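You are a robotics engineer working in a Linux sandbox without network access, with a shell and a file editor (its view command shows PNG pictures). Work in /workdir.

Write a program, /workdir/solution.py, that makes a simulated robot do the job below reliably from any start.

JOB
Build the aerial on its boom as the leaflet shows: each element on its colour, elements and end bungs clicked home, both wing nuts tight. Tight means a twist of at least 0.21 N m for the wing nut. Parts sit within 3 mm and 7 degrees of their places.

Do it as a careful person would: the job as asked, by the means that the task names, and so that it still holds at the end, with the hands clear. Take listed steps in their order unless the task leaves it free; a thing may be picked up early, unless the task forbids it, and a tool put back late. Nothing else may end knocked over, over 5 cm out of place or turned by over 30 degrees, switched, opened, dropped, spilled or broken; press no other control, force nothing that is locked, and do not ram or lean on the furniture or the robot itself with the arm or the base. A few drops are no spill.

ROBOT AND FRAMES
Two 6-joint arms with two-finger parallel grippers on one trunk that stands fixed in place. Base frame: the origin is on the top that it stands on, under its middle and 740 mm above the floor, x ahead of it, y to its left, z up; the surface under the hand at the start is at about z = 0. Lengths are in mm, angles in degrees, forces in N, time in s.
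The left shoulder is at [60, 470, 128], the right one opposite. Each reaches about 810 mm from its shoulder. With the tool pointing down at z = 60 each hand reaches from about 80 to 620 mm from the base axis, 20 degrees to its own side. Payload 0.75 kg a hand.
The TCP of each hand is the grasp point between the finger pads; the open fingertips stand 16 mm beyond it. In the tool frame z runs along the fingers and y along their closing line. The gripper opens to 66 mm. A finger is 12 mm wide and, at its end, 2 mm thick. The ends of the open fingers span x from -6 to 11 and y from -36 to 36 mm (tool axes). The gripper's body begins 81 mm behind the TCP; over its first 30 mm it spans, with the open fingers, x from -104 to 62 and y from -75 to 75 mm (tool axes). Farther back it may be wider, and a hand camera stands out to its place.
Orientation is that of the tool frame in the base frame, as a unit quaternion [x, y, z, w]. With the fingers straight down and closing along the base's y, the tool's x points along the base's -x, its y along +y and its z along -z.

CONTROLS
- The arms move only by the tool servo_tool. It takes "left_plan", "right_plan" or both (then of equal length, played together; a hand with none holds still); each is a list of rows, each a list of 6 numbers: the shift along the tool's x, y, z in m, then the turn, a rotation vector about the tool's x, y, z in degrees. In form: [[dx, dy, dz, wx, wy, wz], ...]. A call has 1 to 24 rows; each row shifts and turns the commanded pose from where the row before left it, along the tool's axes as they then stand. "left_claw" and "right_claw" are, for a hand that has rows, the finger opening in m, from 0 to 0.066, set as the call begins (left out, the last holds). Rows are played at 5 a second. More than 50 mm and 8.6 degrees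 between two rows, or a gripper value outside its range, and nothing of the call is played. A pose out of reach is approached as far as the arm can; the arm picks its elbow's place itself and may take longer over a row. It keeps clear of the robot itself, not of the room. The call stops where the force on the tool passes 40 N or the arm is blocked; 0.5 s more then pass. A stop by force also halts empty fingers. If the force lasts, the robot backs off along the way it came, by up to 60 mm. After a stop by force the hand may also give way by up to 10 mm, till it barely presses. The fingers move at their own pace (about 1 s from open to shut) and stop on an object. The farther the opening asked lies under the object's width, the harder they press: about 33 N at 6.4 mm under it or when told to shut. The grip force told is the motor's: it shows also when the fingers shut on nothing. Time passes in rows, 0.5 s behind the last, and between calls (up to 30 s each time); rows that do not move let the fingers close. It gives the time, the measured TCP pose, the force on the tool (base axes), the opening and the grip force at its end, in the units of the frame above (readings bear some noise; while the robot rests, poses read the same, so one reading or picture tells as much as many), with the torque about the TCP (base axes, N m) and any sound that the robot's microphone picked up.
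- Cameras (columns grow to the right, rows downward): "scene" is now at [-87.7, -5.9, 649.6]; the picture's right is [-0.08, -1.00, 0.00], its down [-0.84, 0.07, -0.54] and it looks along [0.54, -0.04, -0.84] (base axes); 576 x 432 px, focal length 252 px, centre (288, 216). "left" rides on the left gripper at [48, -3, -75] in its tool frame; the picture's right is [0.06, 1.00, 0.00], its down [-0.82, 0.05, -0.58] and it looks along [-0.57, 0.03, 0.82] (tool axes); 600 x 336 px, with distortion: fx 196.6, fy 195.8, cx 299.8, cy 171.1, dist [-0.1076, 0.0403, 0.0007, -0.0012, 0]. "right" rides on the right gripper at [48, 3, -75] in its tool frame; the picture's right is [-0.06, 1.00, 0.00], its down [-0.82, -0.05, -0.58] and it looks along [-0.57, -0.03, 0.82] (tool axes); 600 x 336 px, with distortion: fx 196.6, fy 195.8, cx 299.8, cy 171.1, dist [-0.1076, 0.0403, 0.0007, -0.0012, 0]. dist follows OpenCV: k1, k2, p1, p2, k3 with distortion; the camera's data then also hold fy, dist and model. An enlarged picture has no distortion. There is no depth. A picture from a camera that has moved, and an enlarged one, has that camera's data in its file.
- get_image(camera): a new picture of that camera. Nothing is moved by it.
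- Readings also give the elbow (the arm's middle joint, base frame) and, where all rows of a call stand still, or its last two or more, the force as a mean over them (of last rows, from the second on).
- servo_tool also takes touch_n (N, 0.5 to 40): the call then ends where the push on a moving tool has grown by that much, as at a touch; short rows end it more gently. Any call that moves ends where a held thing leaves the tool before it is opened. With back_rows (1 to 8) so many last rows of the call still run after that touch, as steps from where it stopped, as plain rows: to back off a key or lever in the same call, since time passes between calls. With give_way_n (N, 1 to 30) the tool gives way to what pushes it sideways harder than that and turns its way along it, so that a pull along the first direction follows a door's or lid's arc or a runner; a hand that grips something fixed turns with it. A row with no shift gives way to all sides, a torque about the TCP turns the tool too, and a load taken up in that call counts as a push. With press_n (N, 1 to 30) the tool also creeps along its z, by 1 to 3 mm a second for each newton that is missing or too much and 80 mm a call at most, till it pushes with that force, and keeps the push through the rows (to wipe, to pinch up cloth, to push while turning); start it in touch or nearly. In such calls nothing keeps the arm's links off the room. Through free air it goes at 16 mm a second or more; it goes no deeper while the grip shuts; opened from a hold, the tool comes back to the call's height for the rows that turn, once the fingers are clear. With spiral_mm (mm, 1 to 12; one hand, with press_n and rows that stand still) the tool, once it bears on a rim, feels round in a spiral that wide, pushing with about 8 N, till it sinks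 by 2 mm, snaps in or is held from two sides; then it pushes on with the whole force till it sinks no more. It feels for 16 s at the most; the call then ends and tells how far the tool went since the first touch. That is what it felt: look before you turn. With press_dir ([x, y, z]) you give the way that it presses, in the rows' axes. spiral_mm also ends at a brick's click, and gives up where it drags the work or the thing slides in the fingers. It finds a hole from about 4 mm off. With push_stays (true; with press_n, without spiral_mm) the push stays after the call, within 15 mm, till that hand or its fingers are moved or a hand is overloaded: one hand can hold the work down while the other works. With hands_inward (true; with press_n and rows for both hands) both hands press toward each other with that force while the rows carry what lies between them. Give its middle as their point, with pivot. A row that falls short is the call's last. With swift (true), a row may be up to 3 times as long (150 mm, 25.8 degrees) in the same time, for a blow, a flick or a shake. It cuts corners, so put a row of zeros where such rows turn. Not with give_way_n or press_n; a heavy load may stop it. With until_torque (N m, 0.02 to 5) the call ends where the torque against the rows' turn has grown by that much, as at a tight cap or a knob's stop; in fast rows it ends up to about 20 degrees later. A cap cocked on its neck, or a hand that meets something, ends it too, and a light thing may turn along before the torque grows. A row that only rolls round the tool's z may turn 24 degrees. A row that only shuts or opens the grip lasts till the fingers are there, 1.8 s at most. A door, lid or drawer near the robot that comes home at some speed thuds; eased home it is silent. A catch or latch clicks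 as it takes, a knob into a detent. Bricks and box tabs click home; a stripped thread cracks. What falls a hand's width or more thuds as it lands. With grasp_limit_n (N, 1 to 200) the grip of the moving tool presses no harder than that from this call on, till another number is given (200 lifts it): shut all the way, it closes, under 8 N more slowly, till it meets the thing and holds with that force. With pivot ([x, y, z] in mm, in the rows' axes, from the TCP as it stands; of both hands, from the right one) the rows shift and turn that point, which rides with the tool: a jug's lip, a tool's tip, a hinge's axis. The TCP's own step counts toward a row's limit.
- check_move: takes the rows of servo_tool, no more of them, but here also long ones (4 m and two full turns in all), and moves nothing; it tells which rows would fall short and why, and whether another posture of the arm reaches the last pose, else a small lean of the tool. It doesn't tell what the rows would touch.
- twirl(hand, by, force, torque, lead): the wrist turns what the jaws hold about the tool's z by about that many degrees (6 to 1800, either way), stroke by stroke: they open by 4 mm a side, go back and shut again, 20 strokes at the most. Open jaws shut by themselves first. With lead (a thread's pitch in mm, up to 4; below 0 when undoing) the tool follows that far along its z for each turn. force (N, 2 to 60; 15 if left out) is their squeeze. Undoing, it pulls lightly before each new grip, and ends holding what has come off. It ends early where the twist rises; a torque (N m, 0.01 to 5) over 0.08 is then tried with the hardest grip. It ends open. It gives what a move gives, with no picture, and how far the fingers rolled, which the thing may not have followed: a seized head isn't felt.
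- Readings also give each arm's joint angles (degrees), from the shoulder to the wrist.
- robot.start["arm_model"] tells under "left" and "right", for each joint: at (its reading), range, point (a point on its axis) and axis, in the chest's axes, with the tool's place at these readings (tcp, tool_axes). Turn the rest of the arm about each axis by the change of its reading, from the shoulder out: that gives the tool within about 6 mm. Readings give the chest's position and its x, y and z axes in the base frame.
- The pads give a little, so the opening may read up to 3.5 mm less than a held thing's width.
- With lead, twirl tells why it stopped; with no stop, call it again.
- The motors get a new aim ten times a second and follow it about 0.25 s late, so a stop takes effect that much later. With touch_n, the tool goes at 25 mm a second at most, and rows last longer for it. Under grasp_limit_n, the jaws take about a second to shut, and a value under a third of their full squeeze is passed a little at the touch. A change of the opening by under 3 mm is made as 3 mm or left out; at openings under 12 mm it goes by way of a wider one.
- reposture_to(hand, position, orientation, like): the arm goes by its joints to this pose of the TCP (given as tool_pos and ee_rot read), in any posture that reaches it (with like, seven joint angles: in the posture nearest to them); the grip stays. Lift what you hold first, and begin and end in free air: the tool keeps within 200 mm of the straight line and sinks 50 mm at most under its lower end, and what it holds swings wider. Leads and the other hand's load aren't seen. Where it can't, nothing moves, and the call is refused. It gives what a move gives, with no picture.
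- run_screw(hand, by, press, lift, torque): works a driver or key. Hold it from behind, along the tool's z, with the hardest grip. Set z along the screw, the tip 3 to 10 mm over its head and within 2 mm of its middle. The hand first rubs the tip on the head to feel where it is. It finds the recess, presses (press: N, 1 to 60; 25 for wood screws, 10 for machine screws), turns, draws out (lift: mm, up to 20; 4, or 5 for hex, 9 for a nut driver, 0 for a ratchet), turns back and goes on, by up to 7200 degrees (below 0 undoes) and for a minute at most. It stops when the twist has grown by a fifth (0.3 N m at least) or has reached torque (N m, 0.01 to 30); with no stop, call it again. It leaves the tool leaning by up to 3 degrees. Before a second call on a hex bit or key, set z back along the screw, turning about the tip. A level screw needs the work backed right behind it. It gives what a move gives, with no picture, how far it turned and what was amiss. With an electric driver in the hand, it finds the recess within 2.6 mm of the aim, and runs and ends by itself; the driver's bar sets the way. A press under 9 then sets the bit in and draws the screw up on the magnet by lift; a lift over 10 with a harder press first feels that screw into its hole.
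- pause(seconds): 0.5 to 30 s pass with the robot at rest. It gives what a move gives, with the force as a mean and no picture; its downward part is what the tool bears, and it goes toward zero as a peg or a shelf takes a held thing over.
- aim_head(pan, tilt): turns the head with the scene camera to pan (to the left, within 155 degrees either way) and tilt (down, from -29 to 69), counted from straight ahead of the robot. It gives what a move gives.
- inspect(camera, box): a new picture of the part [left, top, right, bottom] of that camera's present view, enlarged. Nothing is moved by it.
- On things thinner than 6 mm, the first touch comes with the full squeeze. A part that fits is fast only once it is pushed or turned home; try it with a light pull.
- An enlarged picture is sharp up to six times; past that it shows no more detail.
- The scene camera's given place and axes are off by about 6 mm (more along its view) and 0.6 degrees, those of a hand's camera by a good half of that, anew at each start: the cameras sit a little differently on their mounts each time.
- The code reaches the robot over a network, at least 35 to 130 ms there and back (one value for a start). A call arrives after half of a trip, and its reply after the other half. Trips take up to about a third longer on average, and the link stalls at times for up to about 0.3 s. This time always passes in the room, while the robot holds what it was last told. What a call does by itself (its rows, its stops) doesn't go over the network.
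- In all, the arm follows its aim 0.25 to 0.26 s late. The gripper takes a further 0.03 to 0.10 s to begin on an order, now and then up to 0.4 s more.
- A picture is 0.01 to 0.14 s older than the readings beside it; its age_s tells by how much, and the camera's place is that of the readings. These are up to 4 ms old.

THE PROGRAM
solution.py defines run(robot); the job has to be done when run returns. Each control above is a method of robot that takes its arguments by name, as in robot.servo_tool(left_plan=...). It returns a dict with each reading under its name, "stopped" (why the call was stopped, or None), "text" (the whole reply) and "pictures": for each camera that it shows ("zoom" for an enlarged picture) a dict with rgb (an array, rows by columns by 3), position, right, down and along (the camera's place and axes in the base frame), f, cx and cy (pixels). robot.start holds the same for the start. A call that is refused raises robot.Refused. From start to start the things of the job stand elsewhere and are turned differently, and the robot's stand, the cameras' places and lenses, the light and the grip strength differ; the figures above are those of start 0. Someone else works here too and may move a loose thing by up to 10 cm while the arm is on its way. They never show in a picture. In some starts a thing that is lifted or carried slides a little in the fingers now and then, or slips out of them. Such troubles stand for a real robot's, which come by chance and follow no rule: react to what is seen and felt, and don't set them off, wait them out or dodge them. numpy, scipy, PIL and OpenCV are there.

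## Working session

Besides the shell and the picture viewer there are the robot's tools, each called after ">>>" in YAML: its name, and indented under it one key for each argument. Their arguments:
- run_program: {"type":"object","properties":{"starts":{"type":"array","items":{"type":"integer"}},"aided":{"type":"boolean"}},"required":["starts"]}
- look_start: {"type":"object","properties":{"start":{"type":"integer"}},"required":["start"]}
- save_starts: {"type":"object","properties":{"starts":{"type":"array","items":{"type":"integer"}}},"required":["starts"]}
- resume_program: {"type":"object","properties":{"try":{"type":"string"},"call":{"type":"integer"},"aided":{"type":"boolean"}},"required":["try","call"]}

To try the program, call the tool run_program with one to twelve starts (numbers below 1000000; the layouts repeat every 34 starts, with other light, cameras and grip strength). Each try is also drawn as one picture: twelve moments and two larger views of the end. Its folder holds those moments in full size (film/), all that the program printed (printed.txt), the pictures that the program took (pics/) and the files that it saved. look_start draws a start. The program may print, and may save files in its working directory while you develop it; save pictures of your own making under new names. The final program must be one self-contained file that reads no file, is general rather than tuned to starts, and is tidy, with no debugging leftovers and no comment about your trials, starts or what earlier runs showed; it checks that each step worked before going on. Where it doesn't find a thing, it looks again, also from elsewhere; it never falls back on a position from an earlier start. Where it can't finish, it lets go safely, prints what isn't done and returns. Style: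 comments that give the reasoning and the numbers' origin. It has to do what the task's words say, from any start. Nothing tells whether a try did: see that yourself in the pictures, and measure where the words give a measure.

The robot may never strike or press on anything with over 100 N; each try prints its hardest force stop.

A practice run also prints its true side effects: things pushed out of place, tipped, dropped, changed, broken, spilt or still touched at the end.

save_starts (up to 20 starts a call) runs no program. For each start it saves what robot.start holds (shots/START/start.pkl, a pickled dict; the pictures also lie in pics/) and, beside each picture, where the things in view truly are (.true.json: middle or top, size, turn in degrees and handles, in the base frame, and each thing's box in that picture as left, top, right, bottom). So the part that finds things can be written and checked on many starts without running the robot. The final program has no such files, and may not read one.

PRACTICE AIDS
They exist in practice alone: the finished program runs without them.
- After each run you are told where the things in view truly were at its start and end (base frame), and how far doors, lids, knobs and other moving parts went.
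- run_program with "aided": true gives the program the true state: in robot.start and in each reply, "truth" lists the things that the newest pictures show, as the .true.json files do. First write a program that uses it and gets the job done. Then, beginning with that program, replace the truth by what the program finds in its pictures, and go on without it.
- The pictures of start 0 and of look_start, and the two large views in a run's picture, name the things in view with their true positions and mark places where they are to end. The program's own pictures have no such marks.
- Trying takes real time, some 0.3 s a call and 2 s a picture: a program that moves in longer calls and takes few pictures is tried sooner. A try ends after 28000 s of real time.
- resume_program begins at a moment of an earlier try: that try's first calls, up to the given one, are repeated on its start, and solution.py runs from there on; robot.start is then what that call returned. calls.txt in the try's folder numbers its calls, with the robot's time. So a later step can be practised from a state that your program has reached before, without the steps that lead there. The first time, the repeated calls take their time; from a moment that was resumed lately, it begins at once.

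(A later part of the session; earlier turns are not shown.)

```bash
cd /workdir && cat src/70_bench.py src/80_fit.py src/85_nuts.py
```

```text
# ---------------------------------------------------------------------------------------------
# The bench: what lies where, and how a hand looks at, takes and carries it
# ---------------------------------------------------------------------------------------------

def leverage(offset):
    """Turns a small step of a body at one point into its step at a point `offset` from there."""
    lever = np.eye(6)
    lever[:3, 3:] = -np.radians(np.cross(np.eye(3), offset))
    return lever


def local_spread(pose, deviations):
    """Six deviations along and about a pose's own axes, as a covariance in base axes."""
    axes = np.kron(np.eye(2), pose[:3, :3])
    return axes @ np.diag(np.square(deviations)) @ axes.T


class Bench:
    def __init__(self, robot, things):
        self.robot, self.things = robot, things
        self.arms = [Arm(robot, side) for side in ("left", "right")]
        self.boom, self.cradle = things["boom"], things["cradle"]

    def obstacles(self, *but, **options):
        but += tuple(arm.held for arm in self.arms)
        return Obstacles([thing for thing in self.things.values() if thing not in but], **options)

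    # --- moving about ---

    def way_to(self, arm, goal, margins=(18, 10, 4), opening=0):
        """Joint angles that go up, over and down to `goal`, no higher than they must: what slips
        then falls less. Near the leaflet, the turning is done nearer to the robot."""
        obstacles, start = self.obstacles(), arm.pose
        opening = max(arm.opening, opening)

        def over(pose, height):
            """The pose at a height, drawn toward the shoulder if it is out of reach there."""
            inward = (arm.shoulder - pose)[:3, 3] * (1, 1, 0)
            for share in np.arange(0, 0.3, 0.02):
                via = raised(shift(*share * inward) @ pose, max(0, height - pose[2, 3]))
                if leeway(arm.joints_for(via)) > -2:
                    break
            return via

        def free(path, margin):
            if not np.isfinite(path).all() or leeway(np.array(path)).min() < -4:
                return False
            halfway = [(a + b) / 2 for a, b in zip(path, path[1:])]
            for tool in map(arm.pose_at, path + halfway):
                if not (obstacles.arm_clear(arm, tool, opening, margin, margin, strict=False)
                        and (arm.held is None
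                             or obstacles.clear(arm.held.shape, tool @ arm.grip, margin, margin))):
                    return False
            return True

        for margin, back, height in itertools.product(margins, (0, 70, 140), range(60, 341, 35)):
            stops = [over(pose, height) for pose in (start, shift(-back) @ start,
                                                     shift(-back) @ goal, goal)]
            ends = arm.joints_for(np.array(stops))
            if np.isfinite(ends).all():
                across = [ends[0]] + [joints for a, b in zip(ends, ends[1:]) if (a != b).any()
                                      for joints in arm.sweep(a, b)]
                rise, fall = arm.line(start, stops[0]), arm.line(stops[-1], goal)
                if free(across, margin) and free(rise[1:] + [ends[0]], 0.5) and free(fall, 0.5):
                    return rise + across[1:] + fall
        return None

    def travel(self, arm, goal, **options):
        path = self.way_to(arm, goal, opening=options.get("opening", 0))
        if path is None:
            raise Trouble("no clear way for the %s hand" % arm.side)
        arm.run_path(path, **options)

    def park(self, arm):
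        """Out of the other arm's way and of the scene camera's view."""
        parked = shift(250, 470 * arm.sign, 300) @ DOWN
        if apart(arm.pose, parked)[0] > 40:
            self.travel(arm, parked)

    def call_on(self, arm):
        for other in self.arms:
            if other is not arm:
                self.park(other)
        arm.note(self.robot.pause(seconds=0.5))

    # --- looking with a hand ---

    def hide_behind(self, view, arm, *but):
        """Tells a view what may stand in front of the things it is to find."""
        view.blockers = [(Shape(finger_solids(arm.opening)), view.tool, 1.5)]
        for thing in self.things.values():
            pose = view.tool @ arm.grip if thing is arm.held else thing.pose
            if thing not in but and pose is not None:
                distance = thing.shape.distance(carry(inv(pose), [view.eye, view.tool[:3, 3]]))
                if distance.min() < 150:
                    view.blockers.append((thing.shape, pose, 1.5 if thing.seat is None else 0.5))

    def calibrate(self, arm):
        """Finds the arm's errors from views of the boom, which stays the frame of reference.

        One wrist joint is usually off by 3 to 5 degrees and the shoulder by up to 10 mm; once
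        these are known, the readings hold to about 1 mm and 0.3 degrees."""
        stiffness = np.diag(1 / np.square([1, 1, 1, 3, 3, 3, 9, 9, 4, .4, .4, .1, 1, 1, 1, .3, .3, .3]))
        stand = Shape([(solid, "") for thing in (self.boom, self.cradle)
                       for solid in thing.shape.solids])

        def rates(joints):
            pose = arm.pose_at(joints)
            return np.array([gap(pose, arm.pose_at(joints, arm.errors + 0.01 * step)) / 0.01
                             for step in np.eye(18)]).T

        def measure(view, search):
            """The tool's true pose as this view tells it, and the weight of that."""
            view.tool = arm.pose_at(view.joints)
            view.frame = view.tool @ arm.mount
            self.hide_behind(view, arm, self.boom, self.cradle)
            about = shift(*view.tool[:3, 3])
            if search:
                fit = locate([view], stand, [about @ turn(z=yaw) @ inv(about) @ self.boom.pose
                                             for yaw in np.arange(-6, 6.1, 1.5)],
                             20, (10, 10, 10, 3, 3, 3))
            else:
                fit = refine([view], stand, self.boom.pose, self.boom.pose, (4, 4, 4, 1, 1, 1))
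            if not search: debug_view(view, [(stand, fit.pose)], 'calib %.2f' % fit.support) #DBG
            lever = leverage(carry(fit.pose, stand.middle) - about[:3, 3])
            scatter = np.linalg.inv(lever.T @ fit.weight @ lever + 1e-6 * np.eye(6))
            weight = np.linalg.inv(scatter + np.diag([.4, .4, .4, .15, .15, .15]) ** 2)
            return view.joints, self.boom.pose @ inv(fit.pose) @ view.tool, weight * (fit.support > 0.4)

        def solve(sightings):
            for round_ in range(6):
                normal, pull = stiffness.copy(), -stiffness @ arm.errors
                for joints, tool, weight in sightings:
                    miss, rate = gap(arm.pose_at(joints), tool), rates(joints)
                    weight = weight / (1 + (round_ > 0) * miss @ weight @ miss / 15)
                    normal += rate.T @ weight @ rate
                    pull += rate.T @ weight @ miss
                arm.errors = arm.errors + np.linalg.solve(normal, pull)

        self.call_on(arm)
        obstacles, stations = self.obstacles(), []
        for x, yaw, lean in itertools.product(range(-220, 221, 55), range(0, 360, 45), (0, 35, -35)):
            tool = self.boom.pose @ shift(x, 0, BOOM_TOP) @ turn(z=yaw) @ DOWN @ turn(y=lean)
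            tool = tool @ shift(-15, 0, -85)
            joints = arm.joints_for(tool)
            if leeway(joints) > 8 and obstacles.arm_clear(arm, tool, 66, 25, 70):
                stations.append((tool, rates(joints) / np.array([[1, 1, 1, .3, .3, .3]]).T))
        known, views, sightings = stiffness.copy(), [], []
        for count in range(7):
            # Each next station is the one that tells most about what is still unknown.
            stations.sort(key=lambda s: -np.linalg.slogdet(known + s[1].T @ s[1])[1])
            for tool, rate in stations:
                path = self.way_to(arm, tool, margins=(22,))
                if path is not None:
                    break
            else:
                raise Trouble("the %s hand can't get over the boom" % arm.side)
            known += rate.T @ rate
            arm.run_path(path)
            if count == 0:
                arm.calibrate_mount()
            views.append(arm.picture([130, 10, 470, 200]))
            sightings.append(measure(views[-1], True))
            solve(sightings)
        sightings = [measure(view, False) for view in views]
        solve(sightings)
        print('calib', arm.side, arm.errors, [gap(arm.pose_at(j), t).round(1) for j, t, w in sightings], [bool(w.any()) for j,t,w in sightings]) #DBG
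        if sum(weight.any() for _, _, weight in sightings) < 4:
            raise Trouble("the %s hand can't make out the boom" % arm.side)

    def spot(self, arm, part, reach=12.0):
        """Finds a part on the table in this hand's picture and keeps its pose; False if it can't."""
        low, high = np.maximum(part.shape.low, -45), np.minimum(part.shape.high, 90)
        view = arm.picture_of(carry(part.pose, box(*zip(low - reach, high + reach))))
        self.hide_behind(view, arm, part)
        fit = locate([view], part.shape, [part.pose], reach, part.kind.resting_spread)
        if fit.support < 0.42:
            other = recognise(view, part, carry(part.pose, part.kind.core.mean(0)), reach)
            fit = other if other.support > 1.2 * fit.support else fit
        debug_view(view, [(part.shape, fit.pose)], 'spot %s %.2f' % (part.name, fit.support)); print('  spot', part.name, round(fit.support, 2), gap(part.pose, part.kind.nearest(fit.pose, part.pose))) #DBG
        if fit.support > 0.33:
            part.pose = part.kind.nearest(fit.pose, part.pose)
        return fit.support > 0.33

    def check_grip(self, arm):
        """Finds the held part in the fingers. They centre and square it, but it may slide or
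        swing between them, and a wing nut may rock every way."""
        part = arm.held
        if arm.opening < arm.width - 8 or arm.opening < 1.5:
            arm.held = None
            raise Trouble("the %s has slipped out" % part.name)
        view = arm.picture_of(carry(arm.pose, box(70, 70, (-25, 45))))
        self.hide_behind(view, arm, part)
        pose, tips = view.tool @ arm.grip, view.tool @ shift(*FINGERTIPS)
        rock = max(1.5, part.kind.roll / 2)
        spread = local_spread(view.tool, (3, 1, 3, rock, 4, rock))
        fit = refine([view], part.shape, pose, pose, spread, (20, 10, 5, 3))
        swings = [sign * angle for sign in SIDES for angle in (6 * Y, 12 * Y, 20 * Y)]
        swings += [sign * part.kind.roll * axis for sign in SIDES for axis in (X, Z) if part.kind.roll]
        other = locate([view], part.shape, [pose] + [tips @ turn(*swing) @ inv(tips) @ pose
                                                     for swing in swings], 9, spread, keep=6)
        print('  grip', part.name, round(fit.support, 2), round(other.support, 2), gap(arm.grip, inv(view.tool) @ fit.pose), gap(arm.grip, inv(view.tool) @ other.pose), arm.opening) #DBG
        fit = other if other.support > 1.1 * fit.support else fit
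        debug_view(view, [(part.shape, fit.pose)], 'grip %s %.2f' % (part.name, fit.support)) #DBG
        if fit.support > 0.3:
            arm.grip = inv(view.tool) @ fit.pose
        return fit.support > 0.3

    # --- taking and putting down ---

    def take(self, move, part):
        arm, hold = move.arm, move.hold
        part.pose, way = move.taken, hold.tool
        self.call_on(arm)
        self.travel(arm, part.pose @ way @ shift(z=-LOOK_BACK), opening=hold.width + PLAY)
        for back in (20, 0):
            if not self.spot(arm, part, 18 if back else 4):
                raise Trouble("the %s is not where it was" % part.name)
            moved, turned = apart(move.taken, part.pose)
            if moved > 25 or turned > 12 + part.kind.roll:
                raise Trouble("the %s lies otherwise than it seemed" % part.name)
            goal = raised(part.pose @ way, headroom(part.pose @ way, arm.opening)) @ shift(z=-back)
            arm.move(goal, 8.0)
            arm.settle(goal, 1.5 if back else 0.8, 3.0 if back else 1.0)
        arm.open_to(0)
        print('  closed', arm.opening, hold.width, gap(goal, arm.pose)) #DBG
        if not hold.width - 5 < arm.opening < hold.width + 3:
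            arm.open_to(hold.width + PLAY)
            arm.move(arm.pose @ shift(z=-LOOK_BACK))
            raise Trouble("the fingers missed the %s" % part.name)
        tool, obstacles = arm.pose, self.obstacles(part)
        arm.held, arm.grip, arm.width = part, inv(way), arm.opening
        for step in obstacles.way_out(arm, tool, part, arm.grip, hold.width) or [60 * Z]:
            arm.move(shift(*step) @ tool, 10.0)
        self.check_grip(arm)

    def let_go(self, arm, back=LOOK_BACK):
        part, arm.held = arm.held, None
        part.pose = arm.pose @ arm.grip
        arm.open_to(arm.opening + 10)
        arm.move(arm.pose @ shift(z=-back), 10.0)

    def put_down(self, arm, place):
        part = arm.held
        self.travel(arm, raised(place, 45) @ inv(arm.grip))
        self.check_grip(arm)
        tool = place @ inv(arm.grip)
        tool = raised(tool, max(1.0, headroom(tool, arm.opening + 10)))
        arm.move(tool, 8.0)
        arm.settle(tool, 2.0, 1.2)
        self.let_go(arm)
        part.pose = place
        self.spot(arm, part)


# ---------------------------------------------------------------------------------------------
# Fitting the parts to the boom, which lies loose in its cradle and slides along it at 1 N
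# ---------------------------------------------------------------------------------------------

# Places tried for a hole that has 0.8 mm of play on its stud: the aim, then two rings round it.
PECKS = [np.zeros(3), *ring((0, 0, 0), UP, 1.2, 6), *ring((0, 0, 0), UP, 2.4, 12)]
PUSHES = (4, 10, 15, 20, 24, 27, 30)        # N; push fits go home at 5 to about 25


def snapped(reply):
    return any(word in reply.get("heard", "") for word in ("snap", "click"))


class Fitter(Bench):

    def slide_boom(self, way):
        self.boom.pose = self.boom.pose @ shift(x=way)
        for part in self.things.values():
            if part.seat is not None:
                part.pose = self.boom.pose @ part.seat

    def see_boom(self, arm, point, reach=8):
        """The boom's pose as this hand sees it round a point of it, true to 0.3 mm there."""
        guess = self.boom.pose
        view = arm.picture_of(carry(guess, point + box(70 + 2 * reach, 50, (-20, 10))))
        self.hide_behind(view, arm, self.boom)
        lever = leverage(guess[:3, :3] @ (self.boom.shape.middle - point))
        spread = lever @ local_spread(guess, (3, 3, 1.5, 0.5, 0.4, 0.5)) @ lever.T
        starts = [guess @ shift(x=x) for x in range(-reach, reach + 1, 4)]
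        fit = max((refine([view], self.boom.shape, start, start, spread, (16, 8, 4, 3))
                   for start in starts), key=lambda fit: fit.support)
        debug_view(view, [(self.boom.shape, fit.pose)], 'boom %.2f' % fit.support); print('  boom', round(fit.support, 2), carry(inv(guess) @ fit.pose, point) - point, gap(guess, fit.pose)[3:]) #DBG
        if fit.support < 0.35:
            raise Trouble("the boom can't be made out")
        self.slide_boom((carry(inv(guess) @ fit.pose, point) - point)[0])
        return fit.pose

    def sight(self, arm, seat, tip):
        """Carries the held part over the peg or stud whose tip is at that height, and gives the
        seat's pose in the base frame. It is seen from 32 mm to one side, where the part does not
        hide it and the camera looks nearly straight down on it."""
        over = raised(seat, tip + 9 - seat[2, 3])
        tool = self.boom.pose @ over @ inv(arm.grip)
        aside = tool[:3, :2] @ (-32, 8) * (1, 1, 0)
        self.travel(arm, shift(*aside) @ tool)
        self.check_grip(arm)
        boom = self.see_boom(arm, np.array([seat[0, 3], 0, tip]))
        arm.move(boom @ over @ inv(arm.grip), 8.0)
        return boom @ seat

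    def peck(self, arm, place, entry, depth):
        """Lowers the held part from just over where it meets the boom, `entry` above its place,
        till it has gone `depth` past that. Gives the place at which it did."""
        for offset in PECKS:
            tool = shift(*offset) @ place @ inv(arm.grip)
            arm.move(raised(tool, entry + 3), 4.0)
            arm.settle(raised(tool, entry + 3), 0.45, 1.2)
            arm.move(raised(tool, entry - depth - 4), 2.0)
            print('  peck', offset, gap(tool, arm.pose), 'past entry', entry - gap(tool, arm.pose)[2], arm.reply[arm.side + '_wrist_force']) #DBG
            if arm.pose[2, 3] > tool[2, 3] + entry - depth:
                arm.push(raised(tool, entry - depth - 4), -3 * Z)
                ease(arm)
                print('   push', gap(tool, arm.pose)) #DBG
            if arm.pose[2, 3] < tool[2, 3] + entry - depth:
                return shift(*offset) @ place
        raise Trouble("the %s does not go on" % arm.held.name)

    def clip_on(self, arm, seat):
        """An element's legs meet the boom 9 mm over its seat and its peg 4 mm over it."""
        place = self.sight(arm, seat, 49)
        tool = place @ inv(arm.grip)
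        arm.move(raised(tool, 12), 4.0)
        arm.settle(raised(tool, 12), 0.5, 1.2)
        arm.move(tool, 2.0)
        for force in PUSHES:
            reply = arm.push(tool, -force * Z)
            print('  push', force, gap(tool, arm.pose), reply[arm.side + '_wrist_force'], reply.get('heard')) #DBG
            if snapped(reply) or reply["stopped"]:
                break
        ease(arm)
        return snapped(reply)

    def slip_on(self, arm, seat, tip, roof):
        """Lowers a part over a stud; `roof` is the height in the part at which its hole begins."""
        place = self.peck(arm, self.sight(arm, seat, tip), tip - roof - seat[2, 3], 4)
        tool = place @ inv(arm.grip)
        arm.move(tool, 3.0)
        print('  down', gap(tool, arm.pose)) #DBG
        arm.push(tool, -4 * Z)
        print('  push', gap(tool, arm.pose)) #DBG
        ease(arm)

    def hold_boom(self, arm, busy):
        """Grips the boom from above, as near to the other hand's work as their bodies allow."""
        obstacles = self.obstacles(self.boom, self.cradle)
        side = -np.sign(busy)
        grips = [(x, hold) for x in (120, 150, 95, 30, 0, 180, -30)
                 for hold in holds((side * x, 0, 33), Y, -Z, 15, leans=(15, -15))]
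        for x, hold in sorted(grips, key=lambda grip: grip[1].use == "free"):
            tool = self.boom.pose @ hold.tool
            if leeway(arm.joints_for(tool)) > 8 and obstacles.can_take(arm, tool, hold, 6):
                break
        else:
            raise Trouble("the %s hand can't get at the boom" % arm.side)
        self.travel(arm, tool @ shift(z=-30), opening=15 + PLAY)
        tool = self.see_boom(arm, np.array([side * x, 0, BOOM_TOP])) @ hold.tool
        arm.move(tool, 8.0)
        arm.settle(tool, 0.5, 1.5)
        arm.open_to(0)
        if not 10 < arm.opening < 18:
            raise Trouble("the %s hand missed the boom" % arm.side)

    def plug_in(self, arm, helper, seat):
        """The helper holds the boom against the push. The spigot is 10 mm long."""
        inward = self.boom.pose[:3, :3] @ seat[:3, 2]
        end = np.array([np.sign(seat[0, 3]) * BOOM_END, 0, BOOM_AXIS])
        self.travel(arm, shift(*-22 * inward + 6 * Z) @ self.boom.pose @ seat @ inv(arm.grip))
        self.hold_boom(helper, end[0])
        arm.note(helper.reply)
        self.check_grip(arm)
        for back in (20, 13):
            tool = self.see_boom(arm, end, 8 if back > 15 else 0) @ seat @ inv(arm.grip)
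            arm.move(shift(*-back * inward) @ tool, 4.0)
            arm.settle(shift(*-back * inward) @ tool, 0.5, 0.6)
        arm.move(shift(*-5 * inward) @ tool, 1.5)
        print('  in', gap(tool, arm.pose)) #DBG
        helper.note(arm.reply)
        brace = helper.pose
        for force in PUSHES:
            reply = strain({arm: arm.aim_for(tool, force * inward),
                            helper: helper.aim_for(brace, -force * inward - 2 * Z)})
            print('  push', force, gap(tool, arm.pose), gap(brace, helper.pose), reply[arm.side + '_wrist_force'], reply[helper.side + '_wrist_force'], reply.get('heard')) #DBG
            if snapped(reply) or reply["stopped"]:
                break
        ease(arm, helper)
        self.slide_boom(gap(brace, helper.pose)[:3] @ self.boom.pose[:3, 0])
        helper.open_to(15 + PLAY)
        helper.move(helper.pose @ shift(z=-LOOK_BACK), 10.0)
        arm.note(helper.reply)
        return snapped(reply)


# ---------------------------------------------------------------------------------------------
# Wing nuts: the fingertips, one each side of the boss, push the wings round like a fork
# ---------------------------------------------------------------------------------------------

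FORK = 19.0             # the opening: 2.7 mm clear of the boss on each side
STROKE = 160.0          # the wrist rolls from this far one way to as far the other
# The twist grows by 0.009 N m a degree once the nut is down. The reading holds 0.03 N m of the
# wrist's friction and 0.04 of noise, so twice the 0.21 that is asked leaves no doubt.
SNUG, TIGHT = 0.12, 0.42


class Fork:
    """The poses of a hand that rolls about its fingers, round a nut on its stud.

    Beside the reflector's upright there is no room for that unless the hand leans away."""

    def __init__(self, arm, nut, lean):
        self.arm, self.nut, self.axis = arm, nut, turn(*lean) @ DOWN
        # The lowest corner of a fingertip, 12.5 mm out, stays 2.5 mm over the nut's foot.
        self.depth = 11 - 2.5 - 12.5 * np.sin(np.radians(np.linalg.norm(lean)))
        self.axis = self.axis @ turn(z=-arm.joints_for(self.pose(0))[5])

    def pose(self, roll, back=0.0):
        """`roll` is the wrist's angle. The hand's axis crosses the nut's at the wings' middle."""
        return (shift(*carry(self.nut.pose, 11 * Z)) @ self.axis @ turn(z=roll)
                @ shift(z=self.depth - back) @ inv(shift(*FINGERTIPS)))

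    def fits(self, obstacles):
        return all(obstacles.arm_clear(self.arm, self.pose(roll, back), FORK + 5, 2)
                   for roll in np.linspace(-STROKE, STROKE, 17) for back in (0, 25))

    def entry(self):
        """The first roll at which the fingers come down between the wings."""
        wings = (inv(self.pose(0)) @ self.nut.pose)[:2, 0]
        return (np.degrees(np.arctan2(wings[1], wings[0])) + 10 + STROKE) % 180 - STROKE

    def roll_to(self, end, back=0.0, step=6.0, **options):
        start = self.arm.joints[5]
        rolls = np.linspace(start, end, int(abs(end - start) / step) + 2)[1:]
        stopped = self.arm.follow([self.arm.joints_for(self.pose(roll, back)) for roll in rolls],
                                  **options)
        if stopped and "force" in stopped:
            raise Trouble(stopped)
        return stopped or ""

    def twist(self):
        reply = self.arm.note(self.arm.robot.pause(seconds=0.5))
        return abs(self.arm.pose[:3, 2] @ reply[self.arm.side + "_torque"])

    def squeeze_tight(self):
        """A loose fork rides up over the wings at 0.3 N m; shut on the boss it does not."""
        self.arm.open_to(0)
        while self.arm.joints[5] < STROKE:
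            before = self.arm.joints[5]
            self.roll_to(before + 6, step=3.0)
            print('   twist', self.arm.joints[5].round(), round(self.twist(), 2), self.arm.opening, self.arm.force, gap(self.pose(self.arm.joints[5]), self.arm.pose)) #DBG
            if self.twist() > TIGHT and self.twist() > TIGHT - 0.03:
                return True
            if self.arm.joints[5] < before + 1:
                break
        return False

    def withdraw(self):
        self.arm.open_to(FORK + 4)
        self.roll_to(self.arm.joints[5] - 12)
        self.arm.move(self.pose(self.arm.joints[5], 25), 8.0)


class Screwer(Fitter):

    def fork_for(self, nut):
        """The most upright fork that has room, by the nearer arm if it can."""
        obstacles = self.obstacles(nut, self.boom, above=nut.pose[2, 3] + 4)
        arms = sorted(self.arms, key=lambda arm: apart(arm.shoulder, nut.pose)[0])
        for lean, arm, bearing in itertools.product((0, 12, 16, 20, 25), arms, (0, 30, -30, 180)):
            about = (self.boom.pose @ turn(z=bearing))[:3, 1]
            fork = Fork(arm, nut, -lean * about)
            if np.isfinite(fork.axis).all() and fork.fits(obstacles):
                print('  fork', arm.side, lean, bearing) #DBG
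                return fork
        raise Trouble("no hand has room to turn the %s" % nut.name)

    def see_nut(self, arm, nut):
        """A nut on its stud shows how its wings stand, and where the boom has slid to."""
        view = arm.picture_of(carry(nut.pose, box(56, 56, (-5, 25))))
        self.hide_behind(view, arm, nut, self.boom)
        fit = locate([view], nut.shape, [nut.pose @ turn(z=yaw) for yaw in range(0, 180, 12)], 8,
                     (3, 3, 2, 0.5, 0.5, 8), keep=6)
        debug_view(view, [(nut.shape, fit.pose)], 'nut %.2f' % fit.support); print('  nut %.2f' % fit.support, carry(inv(self.boom.pose), fit.pose[:3, 3]), 'yaw %.0f' % np.degrees(np.arctan2(fit.pose[1, 0], fit.pose[0, 0]))) #DBG
        if fit.support < 0.3:
            raise Trouble("the %s is not to be seen on its stud" % nut.name)
        self.slide_boom((inv(self.boom.pose) @ fit.pose)[0, 3] - nut.seat[0, 3])
        nut.pose = fit.pose

    def tighten(self, nut):
        """Half a turn a stroke; a nut has about six turns to go."""
        fork = self.fork_for(nut)
        arm = fork.arm
        self.call_on(arm)
        self.travel(arm, fork.pose(0, 45), opening=FORK + 4)
        arm.move(fork.pose(0, 25), 8.0)
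        for _ in range(26):
            self.see_nut(arm, nut)
            entry = fork.entry()
            fork.roll_to(entry, 25, 7.5, opening=FORK)
            for back in (25, 0):
                arm.move(fork.pose(entry, back), 6.0)
                arm.settle(fork.pose(entry, back), 1.0, 1.2 + back / 10)
            snug = "torque" in fork.roll_to(min(entry + 235, STROKE), until_torque=SNUG)
            print('  stroke', round(entry), arm.joints[5].round(), snug, gap(fork.pose(arm.joints[5]), arm.pose)) #DBG
            tight = snug and fork.squeeze_tight()
            fork.withdraw()
            if tight:
                return self.see_nut(arm, nut)
        raise Trouble("the %s does not come tight" % nut.name)
```

```bash
cd /workdir && cat exp/dbg.py exp/truth.py exp/e9.py exp/e13lib.py exp/e13.py exp/e19.py exp/e17lib.py exp/s1.py tools/dev.py tools/build.sh tools/x.sh
```

```text
import os
np.set_printoptions(precision=2, suppress=True, linewidth=200)
_dbg=[0]
def debug_view(view,items,label):
    im=view.rgb.copy()
    for n,(shape,pose) in enumerate(items):
        for u in Outline(view,shape,pose,spacing=4,limit=1500).pixels:
            x,y=np.round(u).astype(int); im[y,x]=[(0,255,0),(255,0,255),(0,255,255),(255,255,0)][n%4]
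    _dbg[0]+=1; cv2.putText(im,'%d %s'%(_dbg[0],label),(3,14),0,.5,(255,255,0),1)
    cv2.imwrite('v%03d.jpg'%_dbg[0],im[...,::-1],[1,88]); print('[v%d]'%_dbg[0],end='')
    if KEEP_VIEWS: pickle.dump(dict(label=label,rgb=cv2.imencode('.png',view.rgb)[1],focal=view.focal,centre=view.centre,frame=view.frame,pose=items[0][1],blockers=[(s.solids,p,m) for s,p,m in view.blockers]),open('v%03d.pkl'%_dbg[0],'wb'))
KEEP_VIEWS=True
import pickle, re
class Spy:
    """logs every call"""
    KNOWN=('tool_pos','ee_rot','wrist_force','torque','gripper_width','gripper_force','joint angles','elbow','chest','head pan','time','text','pictures','stopped','truth','joints allow','mean force','stops so far')
    def __init__(s,robot):
        s._r=robot; s.start=robot.start; s.Refused=robot.Refused; s.n=0; s.f=open('log.txt','w'); s.loud=False; s.truth={}
    def __getattr__(s,name):
        fn=getattr(s._r,name)
        def call(**kw):
            r=fn(**kw); s.n+=1
            o={k:(len(v) if k.endswith('plan') else np.round(v,3).tolist() if isinstance(v,(float,list,tuple,np.ndarray)) else v) for k,v in kw.items()}
            line='#%d %s %s'%(s.n,name,o)
            sides=[h for h in('left','right') if h+'_plan' in kw or kw.get('hand')==h]
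            for h in sides:
                line+=' t=%.0f p=%s q=%s F=%s T=%s w=%.1f g=%.0f'%(r['time'],np.array(r[h+'_tool_pos']),np.array(r[h+'_joint angles']),np.array(r.get(h+'_mean force',r[h+'_wrist_force'])),np.array(r[h+'_torque']),r[h+'_gripper_width'],r[h+'_gripper_force'])
            extra={k:v for k,v in r.items() if not any(x in k for x in s.KNOWN) and k not in('age_s',)}
            if extra: line+=' EXTRA %s'%extra
            if r.get('stopped'): line+=' STOP '+r['stopped']
            told=[l for l in r['text'].split('\n') if not re.match(r'(time|left|right|chest|head pan|truth|stops so|stopped)',l.strip())] if name not in('inspect','get_image') else []
            told=[l for l in told if l.strip() and not re.match(r'\s*(played|all) ',l)]
            s.f.write(line+' | '+' / '.join(told)[:600]+'\n'); s.f.flush()
            if s.loud and name not in('inspect','get_image') or 'passed its limit' in (r.get('stopped') or ''): print('   ',line,'|',' / '.join(told)[:400])
            s.last=r
            return r
        return call

np.set_printoptions(precision=2, suppress=True, linewidth=200)
make_things=all_things
def truth_guesses(things,truth):
    """name -> candidate poses"""
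    G={}; n={'wing nut':0,'black end bung':0}
    for t in truth:
        nm=t['name']; at=shift(*t['centre'][:2]); yaw=t['yaw']
        if nm in n: n[nm]+=1; key=('first','second')[n[nm]-1]+(' nut' if 'nut' in nm else ' bung')
        else: key={'loop dipole':'dipole','brass matching block':'block','orange rain cover':'cover','three-rod reflector':'reflector','aerial boom':'boom'}.get(nm,nm)
        if key not in things: continue
        R=things[key].kind.rests
        if key=='boom': G['boom']=G['cradle']=[at@turn(z=yaw)]
        elif key=='leaflet': G[key]=[at@turn(z=yaw+90)]
        elif 'element' in key: G[key]=[at@turn(z=yaw+a)@R[1 if t['tilt']>45 else 0] for a in(0,180,90,270)]
        elif 'nut' in key: G[key]=[at@turn(z=yaw+a)@R[1 if t['tilt']>45 else 0] for a in(0,180,90,270)]
        elif 'bung' in key: G[key]=[at@turn(z=yaw)@R[0 if t['tilt']>135 else 1]]
        else: G[key]=[at@turn(z=yaw)@R[0]]
    return G

def setup(robot):
    things=make_things(); tr=robot.start['truth']; G=truth_guesses(things,tr['things'] if isinstance(tr,dict) else tr)
    for k,g in G.items(): things[k].pose=g[0]
    b=Fitter(robot,things)
    for a in b.arms: a.note(robot.pause(seconds=.5)); b.park(a)
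    cam=View(robot.get_image(camera='scene')['pictures']['scene'])
    for k,g in G.items():
        if len(g)>1:
            u=cam.project(g[0][:3,3]); v=View(robot.inspect(camera='scene',box=[int(x) for x in np.r_[u-(48,36),u+(48,36)]])['pictures']['zoom'])
            fits=[locate([v],things[k].shape,[x],25,(10,10,2,2,2,3)) for x in g]; i=int(np.argmax([f.support for f in fits])); things[k].pose=g[i]; print(k,i,np.array([f.support for f in fits]))
    for a in b.arms: b.calibrate(a)
    return b
def goals_of(B):
    goals={'first bung':B@shift(254,0,37.5)@turn(y=-90),'second bung':B@shift(-254,0,37.5)@turn(y=90)}
    for c,x in BANDS.items(): goals[c+' element']=B@shift(x,0,36)
    goals['dipole']=B@shift(LONG_STUD[0],0,36); goals['block']=B@shift(LONG_STUD[0],0,49.5); goals['cover']=B@shift(LONG_STUD[0],0,49.5); goals['reflector']=B@shift(SHORT_STUD[0],0,36)
    goals['first nut']=B@shift(LONG_STUD[0],0,72); goals['second nut']=B@shift(SHORT_STUD[0],0,50)
    return goals
def fetch(b,name,goal,take=True):
    p=b.things[name]
    for it in range(8):
        ob=b.obstacles(p)
        def can(arm,hold): return any((goal@w@hold.tool)[2,2]<-.9 and leeway(arm.joints_for(raised(goal@w@hold.tool,40)))>3 for w in p.kind.alike)
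        m=Route(b.arms,p,ob,5).next_move(goal,can) or Route(b.arms,p,ob,2).next_move(goal,can)
        if m is None: raise Trouble('no route')
        print(name,m.arm.side,[h is m.hold for h in p.kind.holds].index(True),m.hold.use,'mount' if m.put is None else m.put[:2,3].round())
        if m.put is None and not take: return
        try: b.take(m,p)
        except Trouble as e:
            print('TROUBLE',e)
            if m.arm.held: raise
            continue
        if m.put is None: return m.arm,m.hold
        b.put_down(m.arm,m.put)
def best_way(arm,p,goal):
    return max(p.kind.alike,key=lambda w:min(leeway(arm.joints_for(raised(goal@w@inv(arm.grip),40))),30)-1000*((goal@w@inv(arm.grip))[2,2]>-.8))
def tell(robot,*names,cam='scene'):
    r=robot.get_image(camera=cam); tr=r['truth']; tr=tr['things'] if isinstance(tr,dict) else tr
    for t in tr:
        if any(n in t['name'] for n in names): print('   TRUTH',t['name'],t['centre'],t['yaw'],t.get('tilt'),{k:v for k,v in t.items() if k not in('name','centre','yaw','tilt','box','size')})
def save_state(b,robot):
    pickle.dump(({k:(t.pose,t.seat) for k,t in b.things.items()},[{k:(v.name if k=='held' and v else v) for k,v in a.__dict__.items() if k!='robot'} for a in b.arms],robot.n),open('state%d.pkl'%robot.n,'wb')); print('STATE',robot.n)
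def load_state(robot,path):
    T,A,robot.n=pickle.load(open(path,'rb')); things=all_things()
    for k,(p,s) in T.items(): things[k].pose,things[k].seat=p,s
    b=Screwer.__new__(Screwer); b.robot,b.things,b.boom,b.cradle=robot,things,things['boom'],things['cradle']; b.arms=[]
    r=robot.pause(seconds=.5)
    for d in A:
        a=Arm.__new__(Arm); a.__dict__.update(d); a.robot=robot; a.held=things.get(a.held); a.note(r); b.arms.append(a)
    return b
def do(b,robot,name,key=None):
    goals=goals_of(np.eye(4)); key=key or name
    p=b.things[name]; arm,hold=fetch(b,name,b.boom.pose@goals[key]); local=goals[key]@best_way(arm,p,b.boom.pose@goals[key])
    if 'bung' in name: print(b.plug_in(arm,[a for a in b.arms if a is not arm][0],local))
    elif 'element' in name: print(b.clip_on(arm,local))
    else: b.slip_on(arm,local,*{'dipole':(83,9),'block':(83,0),'cover':(83,19),'reflector':(60,9)}[name])
    b.let_go(arm); p.pose=b.boom.pose@local; b.spot(arm,p,4); p.seat=local; b.slide_boom(0); tell(robot,'boom',name.split()[0]); save_state(b,robot)
def best_way(arm,p,goal):
    return max(p.kind.alike,key=lambda w:min(leeway(arm.joints_for(raised(goal@w@inv(arm.grip),40))),30)-1000*((goal@w@inv(arm.grip))[2,2]>-.8))
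def tell(robot,*names,cam='scene'):
    r=robot.get_image(camera=cam); tr=r['truth']; tr=tr['things'] if isinstance(tr,dict) else tr
    for t in tr:
        if any(n in t['name'] for n in names): print('   TRUTH',t['name'],t['centre'],t['yaw'],t.get('tilt'),{k:v for k,v in t.items() if k not in('name','centre','yaw','tilt','box','size')})
def save_state(b,robot):
    pickle.dump(({k:(t.pose,t.seat) for k,t in b.things.items()},[{k:(v.name if k=='held' and v else v) for k,v in a.__dict__.items() if k!='robot'} for a in b.arms],robot.n),open('state%d.pkl'%robot.n,'wb')); print('STATE',robot.n)
def load_state(robot,path):
    T,A,robot.n=pickle.load(open(path,'rb')); things=all_things()
    for k,(p,s) in T.items(): things[k].pose,things[k].seat=p,s
    b=Fitter.__new__(Fitter); b.robot,b.things,b.boom,b.cradle=robot,things,things['boom'],things['cradle']; b.arms=[]
    r=robot.pause(seconds=.5)
    for d in A:
        a=Arm.__new__(Arm); a.__dict__.update(d); a.robot=robot; a.held=things.get(a.held); a.note(r); b.arms.append(a)
    return b
def do(b,robot,name,key=None):
    goals=goals_of(np.eye(4)); key=key or name
    p=b.things[name]; arm,hold=fetch(b,name,b.boom.pose@goals[key]); local=goals[key]@best_way(arm,p,b.boom.pose@goals[key])
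    if 'bung' in name: print(b.plug_in(arm,[a for a in b.arms if a is not arm][0],local))
    elif 'element' in name: print(b.clip_on(arm,local))
    else: b.slip_on(arm,local,*{'dipole':(83,9),'block':(83,0),'cover':(83,19),'reflector':(60,7)}[name])
    b.let_go(arm); p.pose=b.boom.pose@local; b.spot(arm,p,4); p.seat=local; b.slide_boom(0); tell(robot,'boom',name.split()[0]); save_state(b,robot)
def run(robot):
    robot=Spy(robot); b=setup(robot); save_state(b,robot)
    for a in (('dipole',),('block',),('cover',),('reflector',)):
        try: do(b,robot,*a)
        except Trouble as e: print('TROUBLE',a,e); return
def run(robot):
    robot=Spy(robot); b=load_state(robot,'/workdir/runs/024_start19/state270.pkl')
    b.things['reflector'].seat[2,3]=36; b.slide_boom(0)
    p=b.things['second nut']; seat=shift(SHORT_STUD[0],0,53)
    arm,hold=fetch(b,p.name,b.boom.pose@seat)
    local=max((seat@w for w in p.kind.alike),key=lambda s:(s@inv(arm.grip))[0,0])
    b.slip_on(arm,local,60,0); b.let_go(arm,25); p.seat=local; save_state(b,robot); tell(robot,'nut','boom',cam=arm.side)
    b.tighten(p); tell(robot,'nut','boom','refl',cam=arm.side)
def nut_truth(robot,arm):
    r=robot.get_image(camera=arm.side); tr=r['truth']; tr=tr['things'] if isinstance(tr,dict) else tr
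    return [(t['centre'],t['yaw'],t['tilt']) for t in tr if 'nut' in t['name'] and t['centre'][2]>30]
FORK=19.
def see_nut(b,arm,nut):
    view=arm.picture_of(carry(nut.pose,box(56,56,(-5,25)))); b.hide_behind(view,arm,nut,b.boom)
    fit=locate([view],nut.shape,[nut.pose@turn(z=a) for a in range(0,180,12)],8,(3,3,2,.5,.5,8),keep=6)
    debug_view(view,[(nut.shape,fit.pose)],'nut %.2f'%fit.support)
    if fit.support>.3: nut.pose=fit.pose
    print(' nut %.2f'%fit.support,fit.pose[:3,3],'yaw %.0f'%np.degrees(np.arctan2(fit.pose[1,0],fit.pose[0,0])))
def fork(b,robot,arm,nut,lean,strokes=14):
    side=arm.side
    def say(w): print(w,'j6 %.0f'%arm.joints[5],arm.force,arm.reply[side+'_torque'],arm.opening,arm.reply.get('heard'),arm.reply['stopped'],nut_truth(robot,arm))
    tilt=turn(*-lean*b.boom.pose[:3,1])
    def at(roll,up=0): return shift(*nut.pose[:3,3]+(0,0,11))@tilt@DOWN@turn(z=roll)@shift(z=4-up)@inv(shift(*FINGERTIPS))
    def roll(a,z,up=0,step=6,**o):
        return arm.follow([arm.joints_for(at(r,up)) for r in np.linspace(a,z,int(abs(z-a)/step)+2)[1:]],**o)
    zero=-arm.joints_for(at(0))[5]
    for k in range(strokes):
        see_nut(b,arm,nut)
        wing=(inv(at(0))@nut.pose)[:2,0]; a=np.degrees(np.arctan2(wing[1],wing[0]))+10   # tool x along the wings
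        a=(a-(zero-160))%180+zero-160
        now=zero+arm.joints[5]
        roll(now,a,24,7.5,opening=FORK); arm.settle(at(a,24),1,2); arm.move(at(a),6.); arm.settle(at(a),1.,1.5); say('in')
        end=min(zero+160,a+225)
        s=roll(a,end,until_torque=.12); say('rolled %.0f'%(end-a))
        if s: return at,zero
        now=zero+arm.joints[5]; roll(now,now-15); arm.move(at(now-15,24),8.)
exec(open('/workdir/tools/dev.py').read())
import io, contextlib
DV=[]
def debug_view(view,items,label): DV.append((view,items,label))
class FakeHead:
    def __init__(s,st):
        s.pics=[loadpic(f) for f in sorted(glob.glob(f'/workdir/runs/02[23]_start{st}/pics/*zoom.png'))]; s.error=np.eye(4); s.n=0
        s.wide=loadpic(sorted(glob.glob(f'/workdir/runs/02[23]_start{st}/pics/*scene.png'))[-1])
    def view(s,p):
        v=View(p); v.frame=v.frame@s.error; v.blockers=[(ROBOT_FEET,np.eye(4),0.)]; return v
    def picture_of(s,pts):
        s.n+=1; V=[s.view(p) for p in s.pics]
        if np.ptp(pts[:,2])>200: return V[-1]
        c=pts.mean(0); v=max(V[:8],key=lambda v:(np.minimum(v.project(c),v.size-v.project(c))/v.size).min())
        return v if v.shows(c[None],20)[0] or 1 else s.view(s.wide)
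def survey(st):
    things=all_things(); h=FakeHead(st); views=[h.view(p) for p in h.pics[:8]]
    stand=Shape([(s,'') for k in('boom','cradle') for s in things[k].shape.solids])
    things['boom'].pose=things['cradle'].pose=find_boom(h,views,stand); things['leaflet'].pose=find_leaflet(h,things['leaflet'])
    T=list(things.values()); search(h,views,T[:13],T[13:])
    return things,h
if __name__=='__main__':
  for st in map(int,sys.argv[1:]):
    t=time.time(); buf=io.StringIO(); DV.clear()
    with contextlib.redirect_stdout(buf): things,h=survey(st)
    L=buf.getvalue().split('\n'); open(f'/tmp/sv{st}.txt','w').write(buf.getvalue())
    print(st,'%.0fs'%(time.time()-t),h.n,'pics',L[0][:10],L[1][:12],'missing',[k for k,x in things.items() if x.pose is None],'boom',things['boom'].pose[:2,3].round())
    pickle.dump({k:x.pose for k,x in things.items()},open(f'/workdir/exp/sv{st}.pkl','wb'))
    v=h.view(h.wide); v.blockers=[]; Image.fromarray(overlay(v,[(x.shape,x.pose) for x in things.values() if x.pose is not None],2)[80:760]).save(f'/tmp/sv{st}.png')
    f=f'/workdir/shots/{st}/pics/000_scene.true.json'
    tr=json.load(open(f))['things'] if glob.glob(f) else []
    if tr:
        tb=[x for x in tr if 'boom' in x['name']][0]; C=shift(*tb['centre'][:2])@turn(z=tb['yaw'])@inv(things['boom'].pose); P=np.array([x['centre'] for x in tr])
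        print('   ',{k[:9]:np.linalg.norm((P-carry(C,x.middle))[:,:2],axis=1).min().round(1).item() for k,x in things.items() if x.pose is not None})
import glob, pickle, json, time, sys
for f in sorted(glob.glob('/workdir/src/*.py')): exec(compile(open(f).read(),f,'exec'))
np.set_printoptions(precision=2, suppress=True, linewidth=200)
from PIL import Image
def overlay(view,items,k=1):
    im=cv2.resize(view.rgb,None,fx=k,fy=k,interpolation=cv2.INTER_CUBIC).copy()
    for n,(shape,pose) in enumerate(items):
        o=Outline(view,shape,pose,spacing=3/k,limit=3000)
        for u in o.pixels:
            x,y=np.round((u+.5)*k-.5).astype(int); im[y,x]=[(0,255,0),(255,0,255),(0,255,255),(255,255,0)][n%4]
    return im
def sheet(ims,cols,out,labels=None):
    w=max(i.shape[1] for i in ims); h=max(i.shape[0] for i in ims); rows=(len(ims)+cols-1)//cols
    s=np.zeros((h*rows,w*cols,3),np.uint8)
    for k,i in enumerate(ims):
        y,x=h*(k//cols),w*(k%cols); s[y:y+i.shape[0],x:x+i.shape[1]]=i
        if labels: cv2.putText(s,labels[k],(x+3,y+14),cv2.FONT_HERSHEY_SIMPLEX,.45,(255,255,0),1)
    Image.fromarray(s).save(out)
def loadpic(path):
    d=json.load(open(path.replace('.png','.json'))); d['rgb']=np.array(Image.open(path).convert('RGB')); return d
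def tool_of(r,h):
    T=shift(*r[h+'_tool_pos']); T[:3,:3]=Rotation.from_quat(r[h+'_ee_rot']).as_matrix(); return T
def fit_shape(make,par,free,data,iters=4,reach=5):
    """data: list of [view,pose,prior,spread]; fits the free parameters with the poses."""
    for it in range(iters):
        shape=make(par); N=np.eye(len(free))*1/1.0**2; g=np.zeros(len(free)); sup=[]
        dV=[]
        for k in free:
            q=dict(par); q[k]+=1e-3; dV.append((make(q).corners-shape.corners)/1e-3)
        for d in data:
            view,pose,prior,spread=d
            pose,s,_=refine([view],shape,pose,pose,spread,(reach,3)); d[1]=pose; sup.append(s)
            o=Outline(view,shape,pose,spacing=2,limit=3000); off,w=o.edges_near(reach,1.0)
            wd=reach/2 if it<iters-2 else 1.2
            fits=w*np.exp(-.5*(off/wd)**2); pk=np.arange(len(o)),fits.argmax(1); r=off[pk]; w=fits[pk]/20
            cols=[]
            def col(P,e): return ((view.project(P)-o.pixels)*o.normals).sum(1)/e
            for j in range(6): cols.append(col(carry(nudge(pose,np.eye(6)[j]*1e-3),o.points),1e-3))
            for D in dV:
                a,b=D[shape.ends[o.edge]].transpose(1,0,2); cols.append(col(carry(pose,o.points+1e-3*(a+o.share[:,None]*(b-a))),1e-3))
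            J=np.array(cols).T; A=(J.T*w)@J; bb=(J.T*w)@r; A[:6,:6]+=np.diag(1/np.square(spread))
            K=np.linalg.solve(A[:6,:6],A[:6,6:]); N+=A[6:,6:]-A[6:,:6]@K; g+=bb[6:]-K.T@bb[:6]
        st=np.linalg.solve(N,g)
        for k,s in zip(free,st): par[k]+=s
    print({k:(round(float(par[k]),2),round(float(s),2)) for k,s in zip(free,np.sqrt(np.diag(np.linalg.inv(N))))},np.array(sup))
    return make(par)
def load_view(f):
    d=pickle.load(open(f,'rb')); v=View.__new__(View); v.rgb=cv2.imdecode(d['rgb'],1); v.size=np.array(v.rgb.shape[1::-1]); v.focal,v.centre,v.frame=d['focal'],d['centre'],d['frame']
    v.blockers=[(Shape([(s,'') for s in sol]),p,m) for sol,p,m in d['blockers']]; v.slopes={}; v.masks=None; v.label=d['label']; v.pose=d['pose']; return v
def views_of(pattern,word):
    return [load_view(f) for f in sorted(glob.glob(pattern)) if word in pickle.load(open(f,'rb'))['label']]
#!/bin/bash
# build.sh [extra files...]: concatenates src (and the extra files) into solution.py
cd /workdir && cat src/*.py "$@" > solution.py && python3 -m py_compile solution.py && wc -l solution.py
#!/bin/bash
/workdir/tools/build.sh exp/dbg.py exp/truth.py exp/e9.py exp/e13lib.py "$@"
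```

```bash
cd /workdir && ls runs | tail -30; ls runs/022_start0 runs/022_start0/pics 2>/dev/null | head -40; ls shots/1 shots/1/pics; cat shots/1/pics/000_scene.true.json | head -c 3500
```

```text
022_start11
022_start12
022_start13
022_start2
022_start3
022_start4
022_start5
022_start7
022_start8
022_start9
023_start1
023_start14
023_start15
023_start16
023_start17
023_start18
023_start19
023_start6
024_start19
025_start19
026_start19
027_start19
028_start19
029_start19
030_start19
031_start19
032_start19
033_start19
034_start19
035_start19
runs/022_start0:
calls.txt
film
film.png
pics
printed.txt
solution.py

runs/022_start0/pics:
000_left.json
000_left.png
000_right.json
000_right.png
000_scene.json
000_scene.png
008_scene.json
008_scene.png
009_zoom.json
009_zoom.png
010_zoom.json
010_zoom.png
011_zoom.json
011_zoom.png
012_zoom.json
012_zoom.png
013_zoom.json
013_zoom.png
014_zoom.json
014_zoom.png
015_zoom.json
015_zoom.png
016_zoom.json
016_zoom.png
017_zoom.json
017_zoom.png
shots/1:
pics
start.pkl

shots/1/pics:
000_left.json
000_left.png
000_left.true.json
000_right.json
000_right.png
000_right.true.json
000_scene.json
000_scene.png
000_scene.true.json
{"time_s": 0.0, "things": [{"name": "loop dipole", "centre": [275.0, 403.0, 9.0], "size": [44.0, 229.0, 18.0], "yaw": 96.0, "tilt": 0, "foot_top_z": [0.0, 18.0], "box": [116, 228, 142, 302]}, {"name": "brass matching block", "centre": [514.0, 45.0, 9.0], "size": [26.0, 26.0, 17.0], "yaw": 49.0, "tilt": 0, "foot_top_z": [0.0, 17.0], "box": [253, 184, 264, 195]}, {"name": "orange rain cover", "centre": [295.0, 19.0, 11.0], "size": [41.0, 41.0, 22.0], "yaw": 17.0, "tilt": 0, "foot_top_z": [0.0, 22.0], "box": [259, 235, 278, 255]}, {"name": "three-rod reflector", "centre": [376.0, 294.0, 42.0], "size": [68.0, 250.0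, 84.0], "yaw": 90.0, "tilt": 0, "foot_top_z": [0.0, 84.0], "box": [146, 182, 189, 266]}, {"name": "red element", "centre": [320.0, -521.0, 9.0], "size": [18.0, 176.0, 24.0], "yaw": -48.0, "tilt": 90, "foot_top_z": [0.0, 18.0], "box": [419, 207, 478, 241]}, {"name": "yellow element", "centre": [463.0, -284.0, 9.0], "size": [18.0, 164.0, 24.0], "yaw": 83.0, "tilt": 90, "foot_top_z": [0.0, 18.0], "box": [352, 176, 362, 215]}, {"name": "green element", "centre": [431.0, -28.0, 9.0], "size": [18.0, 152.0, 24.0], "yaw": 3.0, "tilt": 90, "foot_top_z": [-2.0, 21.0], "box": [276, 190, 286, 227]}, {"name": "blue element", "centre": [109.0, -229.0, 9.0], "size": [18.0, 140.0, 24.0], "yaw": 14.0, "tilt": 90, "foot_top_z": [0.0, 18.0], "box": [343, 290, 395, 311]}, {"name": "white element", "centre": [161.0, -27.0, 9.0], "size": [18.0, 128.0, 24.0], "yaw": -113.0, "tilt": 90, "foot_top_z": [0.0, 18.0], "box": [281, 267, 298, 315]}, {"name": "wing nut", "centre": [367.0, -382.0, 7.0], "size": [33.0, 14.0, 18.0], "yaw": 75.0, "tilt": 90, "foot_top_z": [0.0, 14.0], "box": [390, 213, 402, 220]}, {"name": "wing nut", "centre": [459.0, -346.0, 7.0], "size": [33.0, 14.0, 18.0], "yaw": 144.0, "tilt": 90, "foot_top_z": [0.0, 14.0]}, {"name": "black end bung", "centre": [315.0, 187.0, 12.0], "size": [17.0, 17.0, 24.0], "yaw": -113.0, "tilt": 180, "foot_top_z": [0.0, 24.0], "box": [206, 239, 215, 248]}, {"name": "black end bung", "centre": [237.0, 70.0, 12.0], "size": [17.0, 17.0, 24.0], "yaw": -109.0, "tilt": 180, "foot_top_z": [0.0, 24.0], "box": [247, 261, 255, 269]}, {"name": "aerial boom", "centre": [378.0, -10.0, 56.0], "size": [480.0, 15.0, 53.0], "yaw": -90.0, "tilt": 0, "foot_top_z": [30.0, 83.0], "box": [194, 207, 356, 224]}, {"name": "leaflet", "centre": [676.0, -3.0, 133.0], "size":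 [420.0, 193.0, 265.0], "yaw": -92.0, "tilt": 0, "foot_top_z": [0.0, 265.0], "box": [197, 79, 331, 178]}]}
```

View /workdir/start0/pics/000_scene.png

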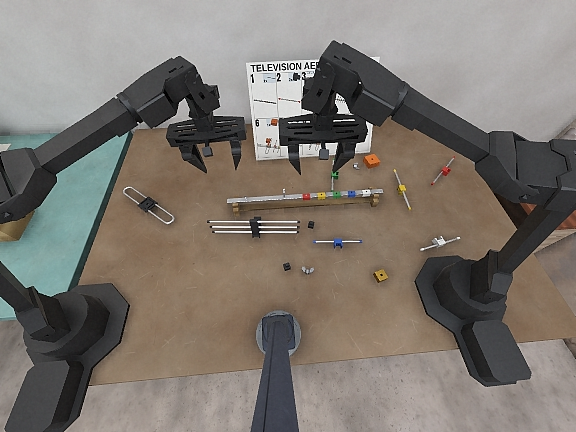

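```bash
cd /workdir && cat runs/022_start0/solution.py | tail -30; (time python3 exp/s1.py 1) 2>&1 | tail -8; cat /tmp/sv1.txt
```

```text
        self.check_grip(arm)
        for back in (20, 13):
            tool = self.see_boom(arm, end, 8 if back > 15 else 0) @ seat @ inv(arm.grip)
            arm.move(shift(*-back * inward) @ tool, 4.0)
            arm.settle(shift(*-back * inward) @ tool, 0.5, 0.6)
        arm.move(shift(*-5 * inward) @ tool, 1.5)
        print('  in', gap(tool, arm.pose)) #DBG
        helper.note(arm.reply)
        brace = helper.pose
        for force in PUSHES:
            reply = strain({arm: arm.aim_for(tool, force * inward),
                            helper: helper.aim_for(brace, -force * inward - 2 * Z)})
            print('  push', force, gap(tool, arm.pose), gap(brace, helper.pose), reply[arm.side + '_wrist_force'], reply[helper.side + '_wrist_force'], reply.get('heard')) #DBG
            if snapped(reply) or reply["stopped"]:
                break
        ease(arm, helper)
        self.slide_boom(gap(brace, helper.pose)[:3] @ self.boom.pose[:3, 0])
        helper.open_to(15 + PLAY)
        helper.move(helper.pose @ shift(z=-LOOK_BACK), 10.0)
        arm.note(helper.reply)
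        return snapped(reply)
def run(robot):
    arms=[Arm(robot,s) for s in('left','right')]
    for a in arms:
        a.note(robot.pause(seconds=.5)); a.run_path(a.sweep(a.joints,a.joints_for(shift(250,470*a.sign,300)@DOWN)))
    robot.aim_head(pan=-8,tilt=58)
    robot.get_image(camera='scene')
    for top in (90,200):
        for left in (40,150,260,370): robot.inspect(camera='scene',box=[left,top,left+192,top+144])
    robot.inspect(camera='scene',box=[150,30,400,218])
1 14s 29 pics stand 0.73 leaflet 0.41 missing ['green element', 'block'] boom [380.  -7.]
    {'first bun': 0.5, 'second bu': 0.9, 'red eleme': 3.4, 'yellow el': 2.3, 'blue elem': 2.1, 'white ele': 2.2, 'dipole': 1.3, 'cover': 0.5, 'reflector': 2.3, 'first nut': 2.4, 'second nu': 2.2, 'boom': 0.0, 'cradle': 0.0, 'leaflet': 9.5}

real	0m15.004s
user	0m20.114s
sys	0m0.891s
stand 0.7348210091685007 [ 0.    0.    7.14  0.   -0.22  0.  ]
leaflet 0.4102207880072592 [516.07  39.82]
  search reflector [  47. -733.] 0.26 0.26
  search reflector [273. 407.] 0.21 0.18
  search reflector [372. 303.] 0.66 0.66
  search dipole [  47. -733.] 0.17 0.15
  search dipole [273. 407.] 0.5 0.5
  search red element [ 327. -524.] 0.58 0.58
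  search yellow element [ 471. -281.] 0.59 0.57
  search green element [361. -22.] 0.41 0.09
  search blue element [ 116. -228.] 0.49 0.48
  search white element [163. -28.] 0.5 0.5
  search cover [297.  21.] 0.85 0.85
  search first nut [ 496. -672.] 0.2 0.2
  search first nut [ 488. -659.] 0.18 0.18
  search first nut [  47. -733.] 0.3 0.3
  search first nut [313. 188.] 0.43 0.37
  search first nut [238.  72.] 0.36 0.17
  search first nut [ 368. -379.] 0.54 0.49
  search second nut [ 496. -672.] 0.2 0.2
  search second nut [ 488. -659.] 0.18 0.18
  search second nut [  47. -733.] 0.3 0.3
  search second nut [313. 188.] 0.43 0.37
  search second nut [238.  72.] 0.36 0.17
  search second nut [ 462. -345.] 0.53 0.53
  search first bung [  47. -733.] 0.21 0.21
  search first bung [313. 188.] 0.76 0.76
  search second bung [  47. -733.] 0.21 0.21
  search second bung [238.  72.] 0.79 0.79
```

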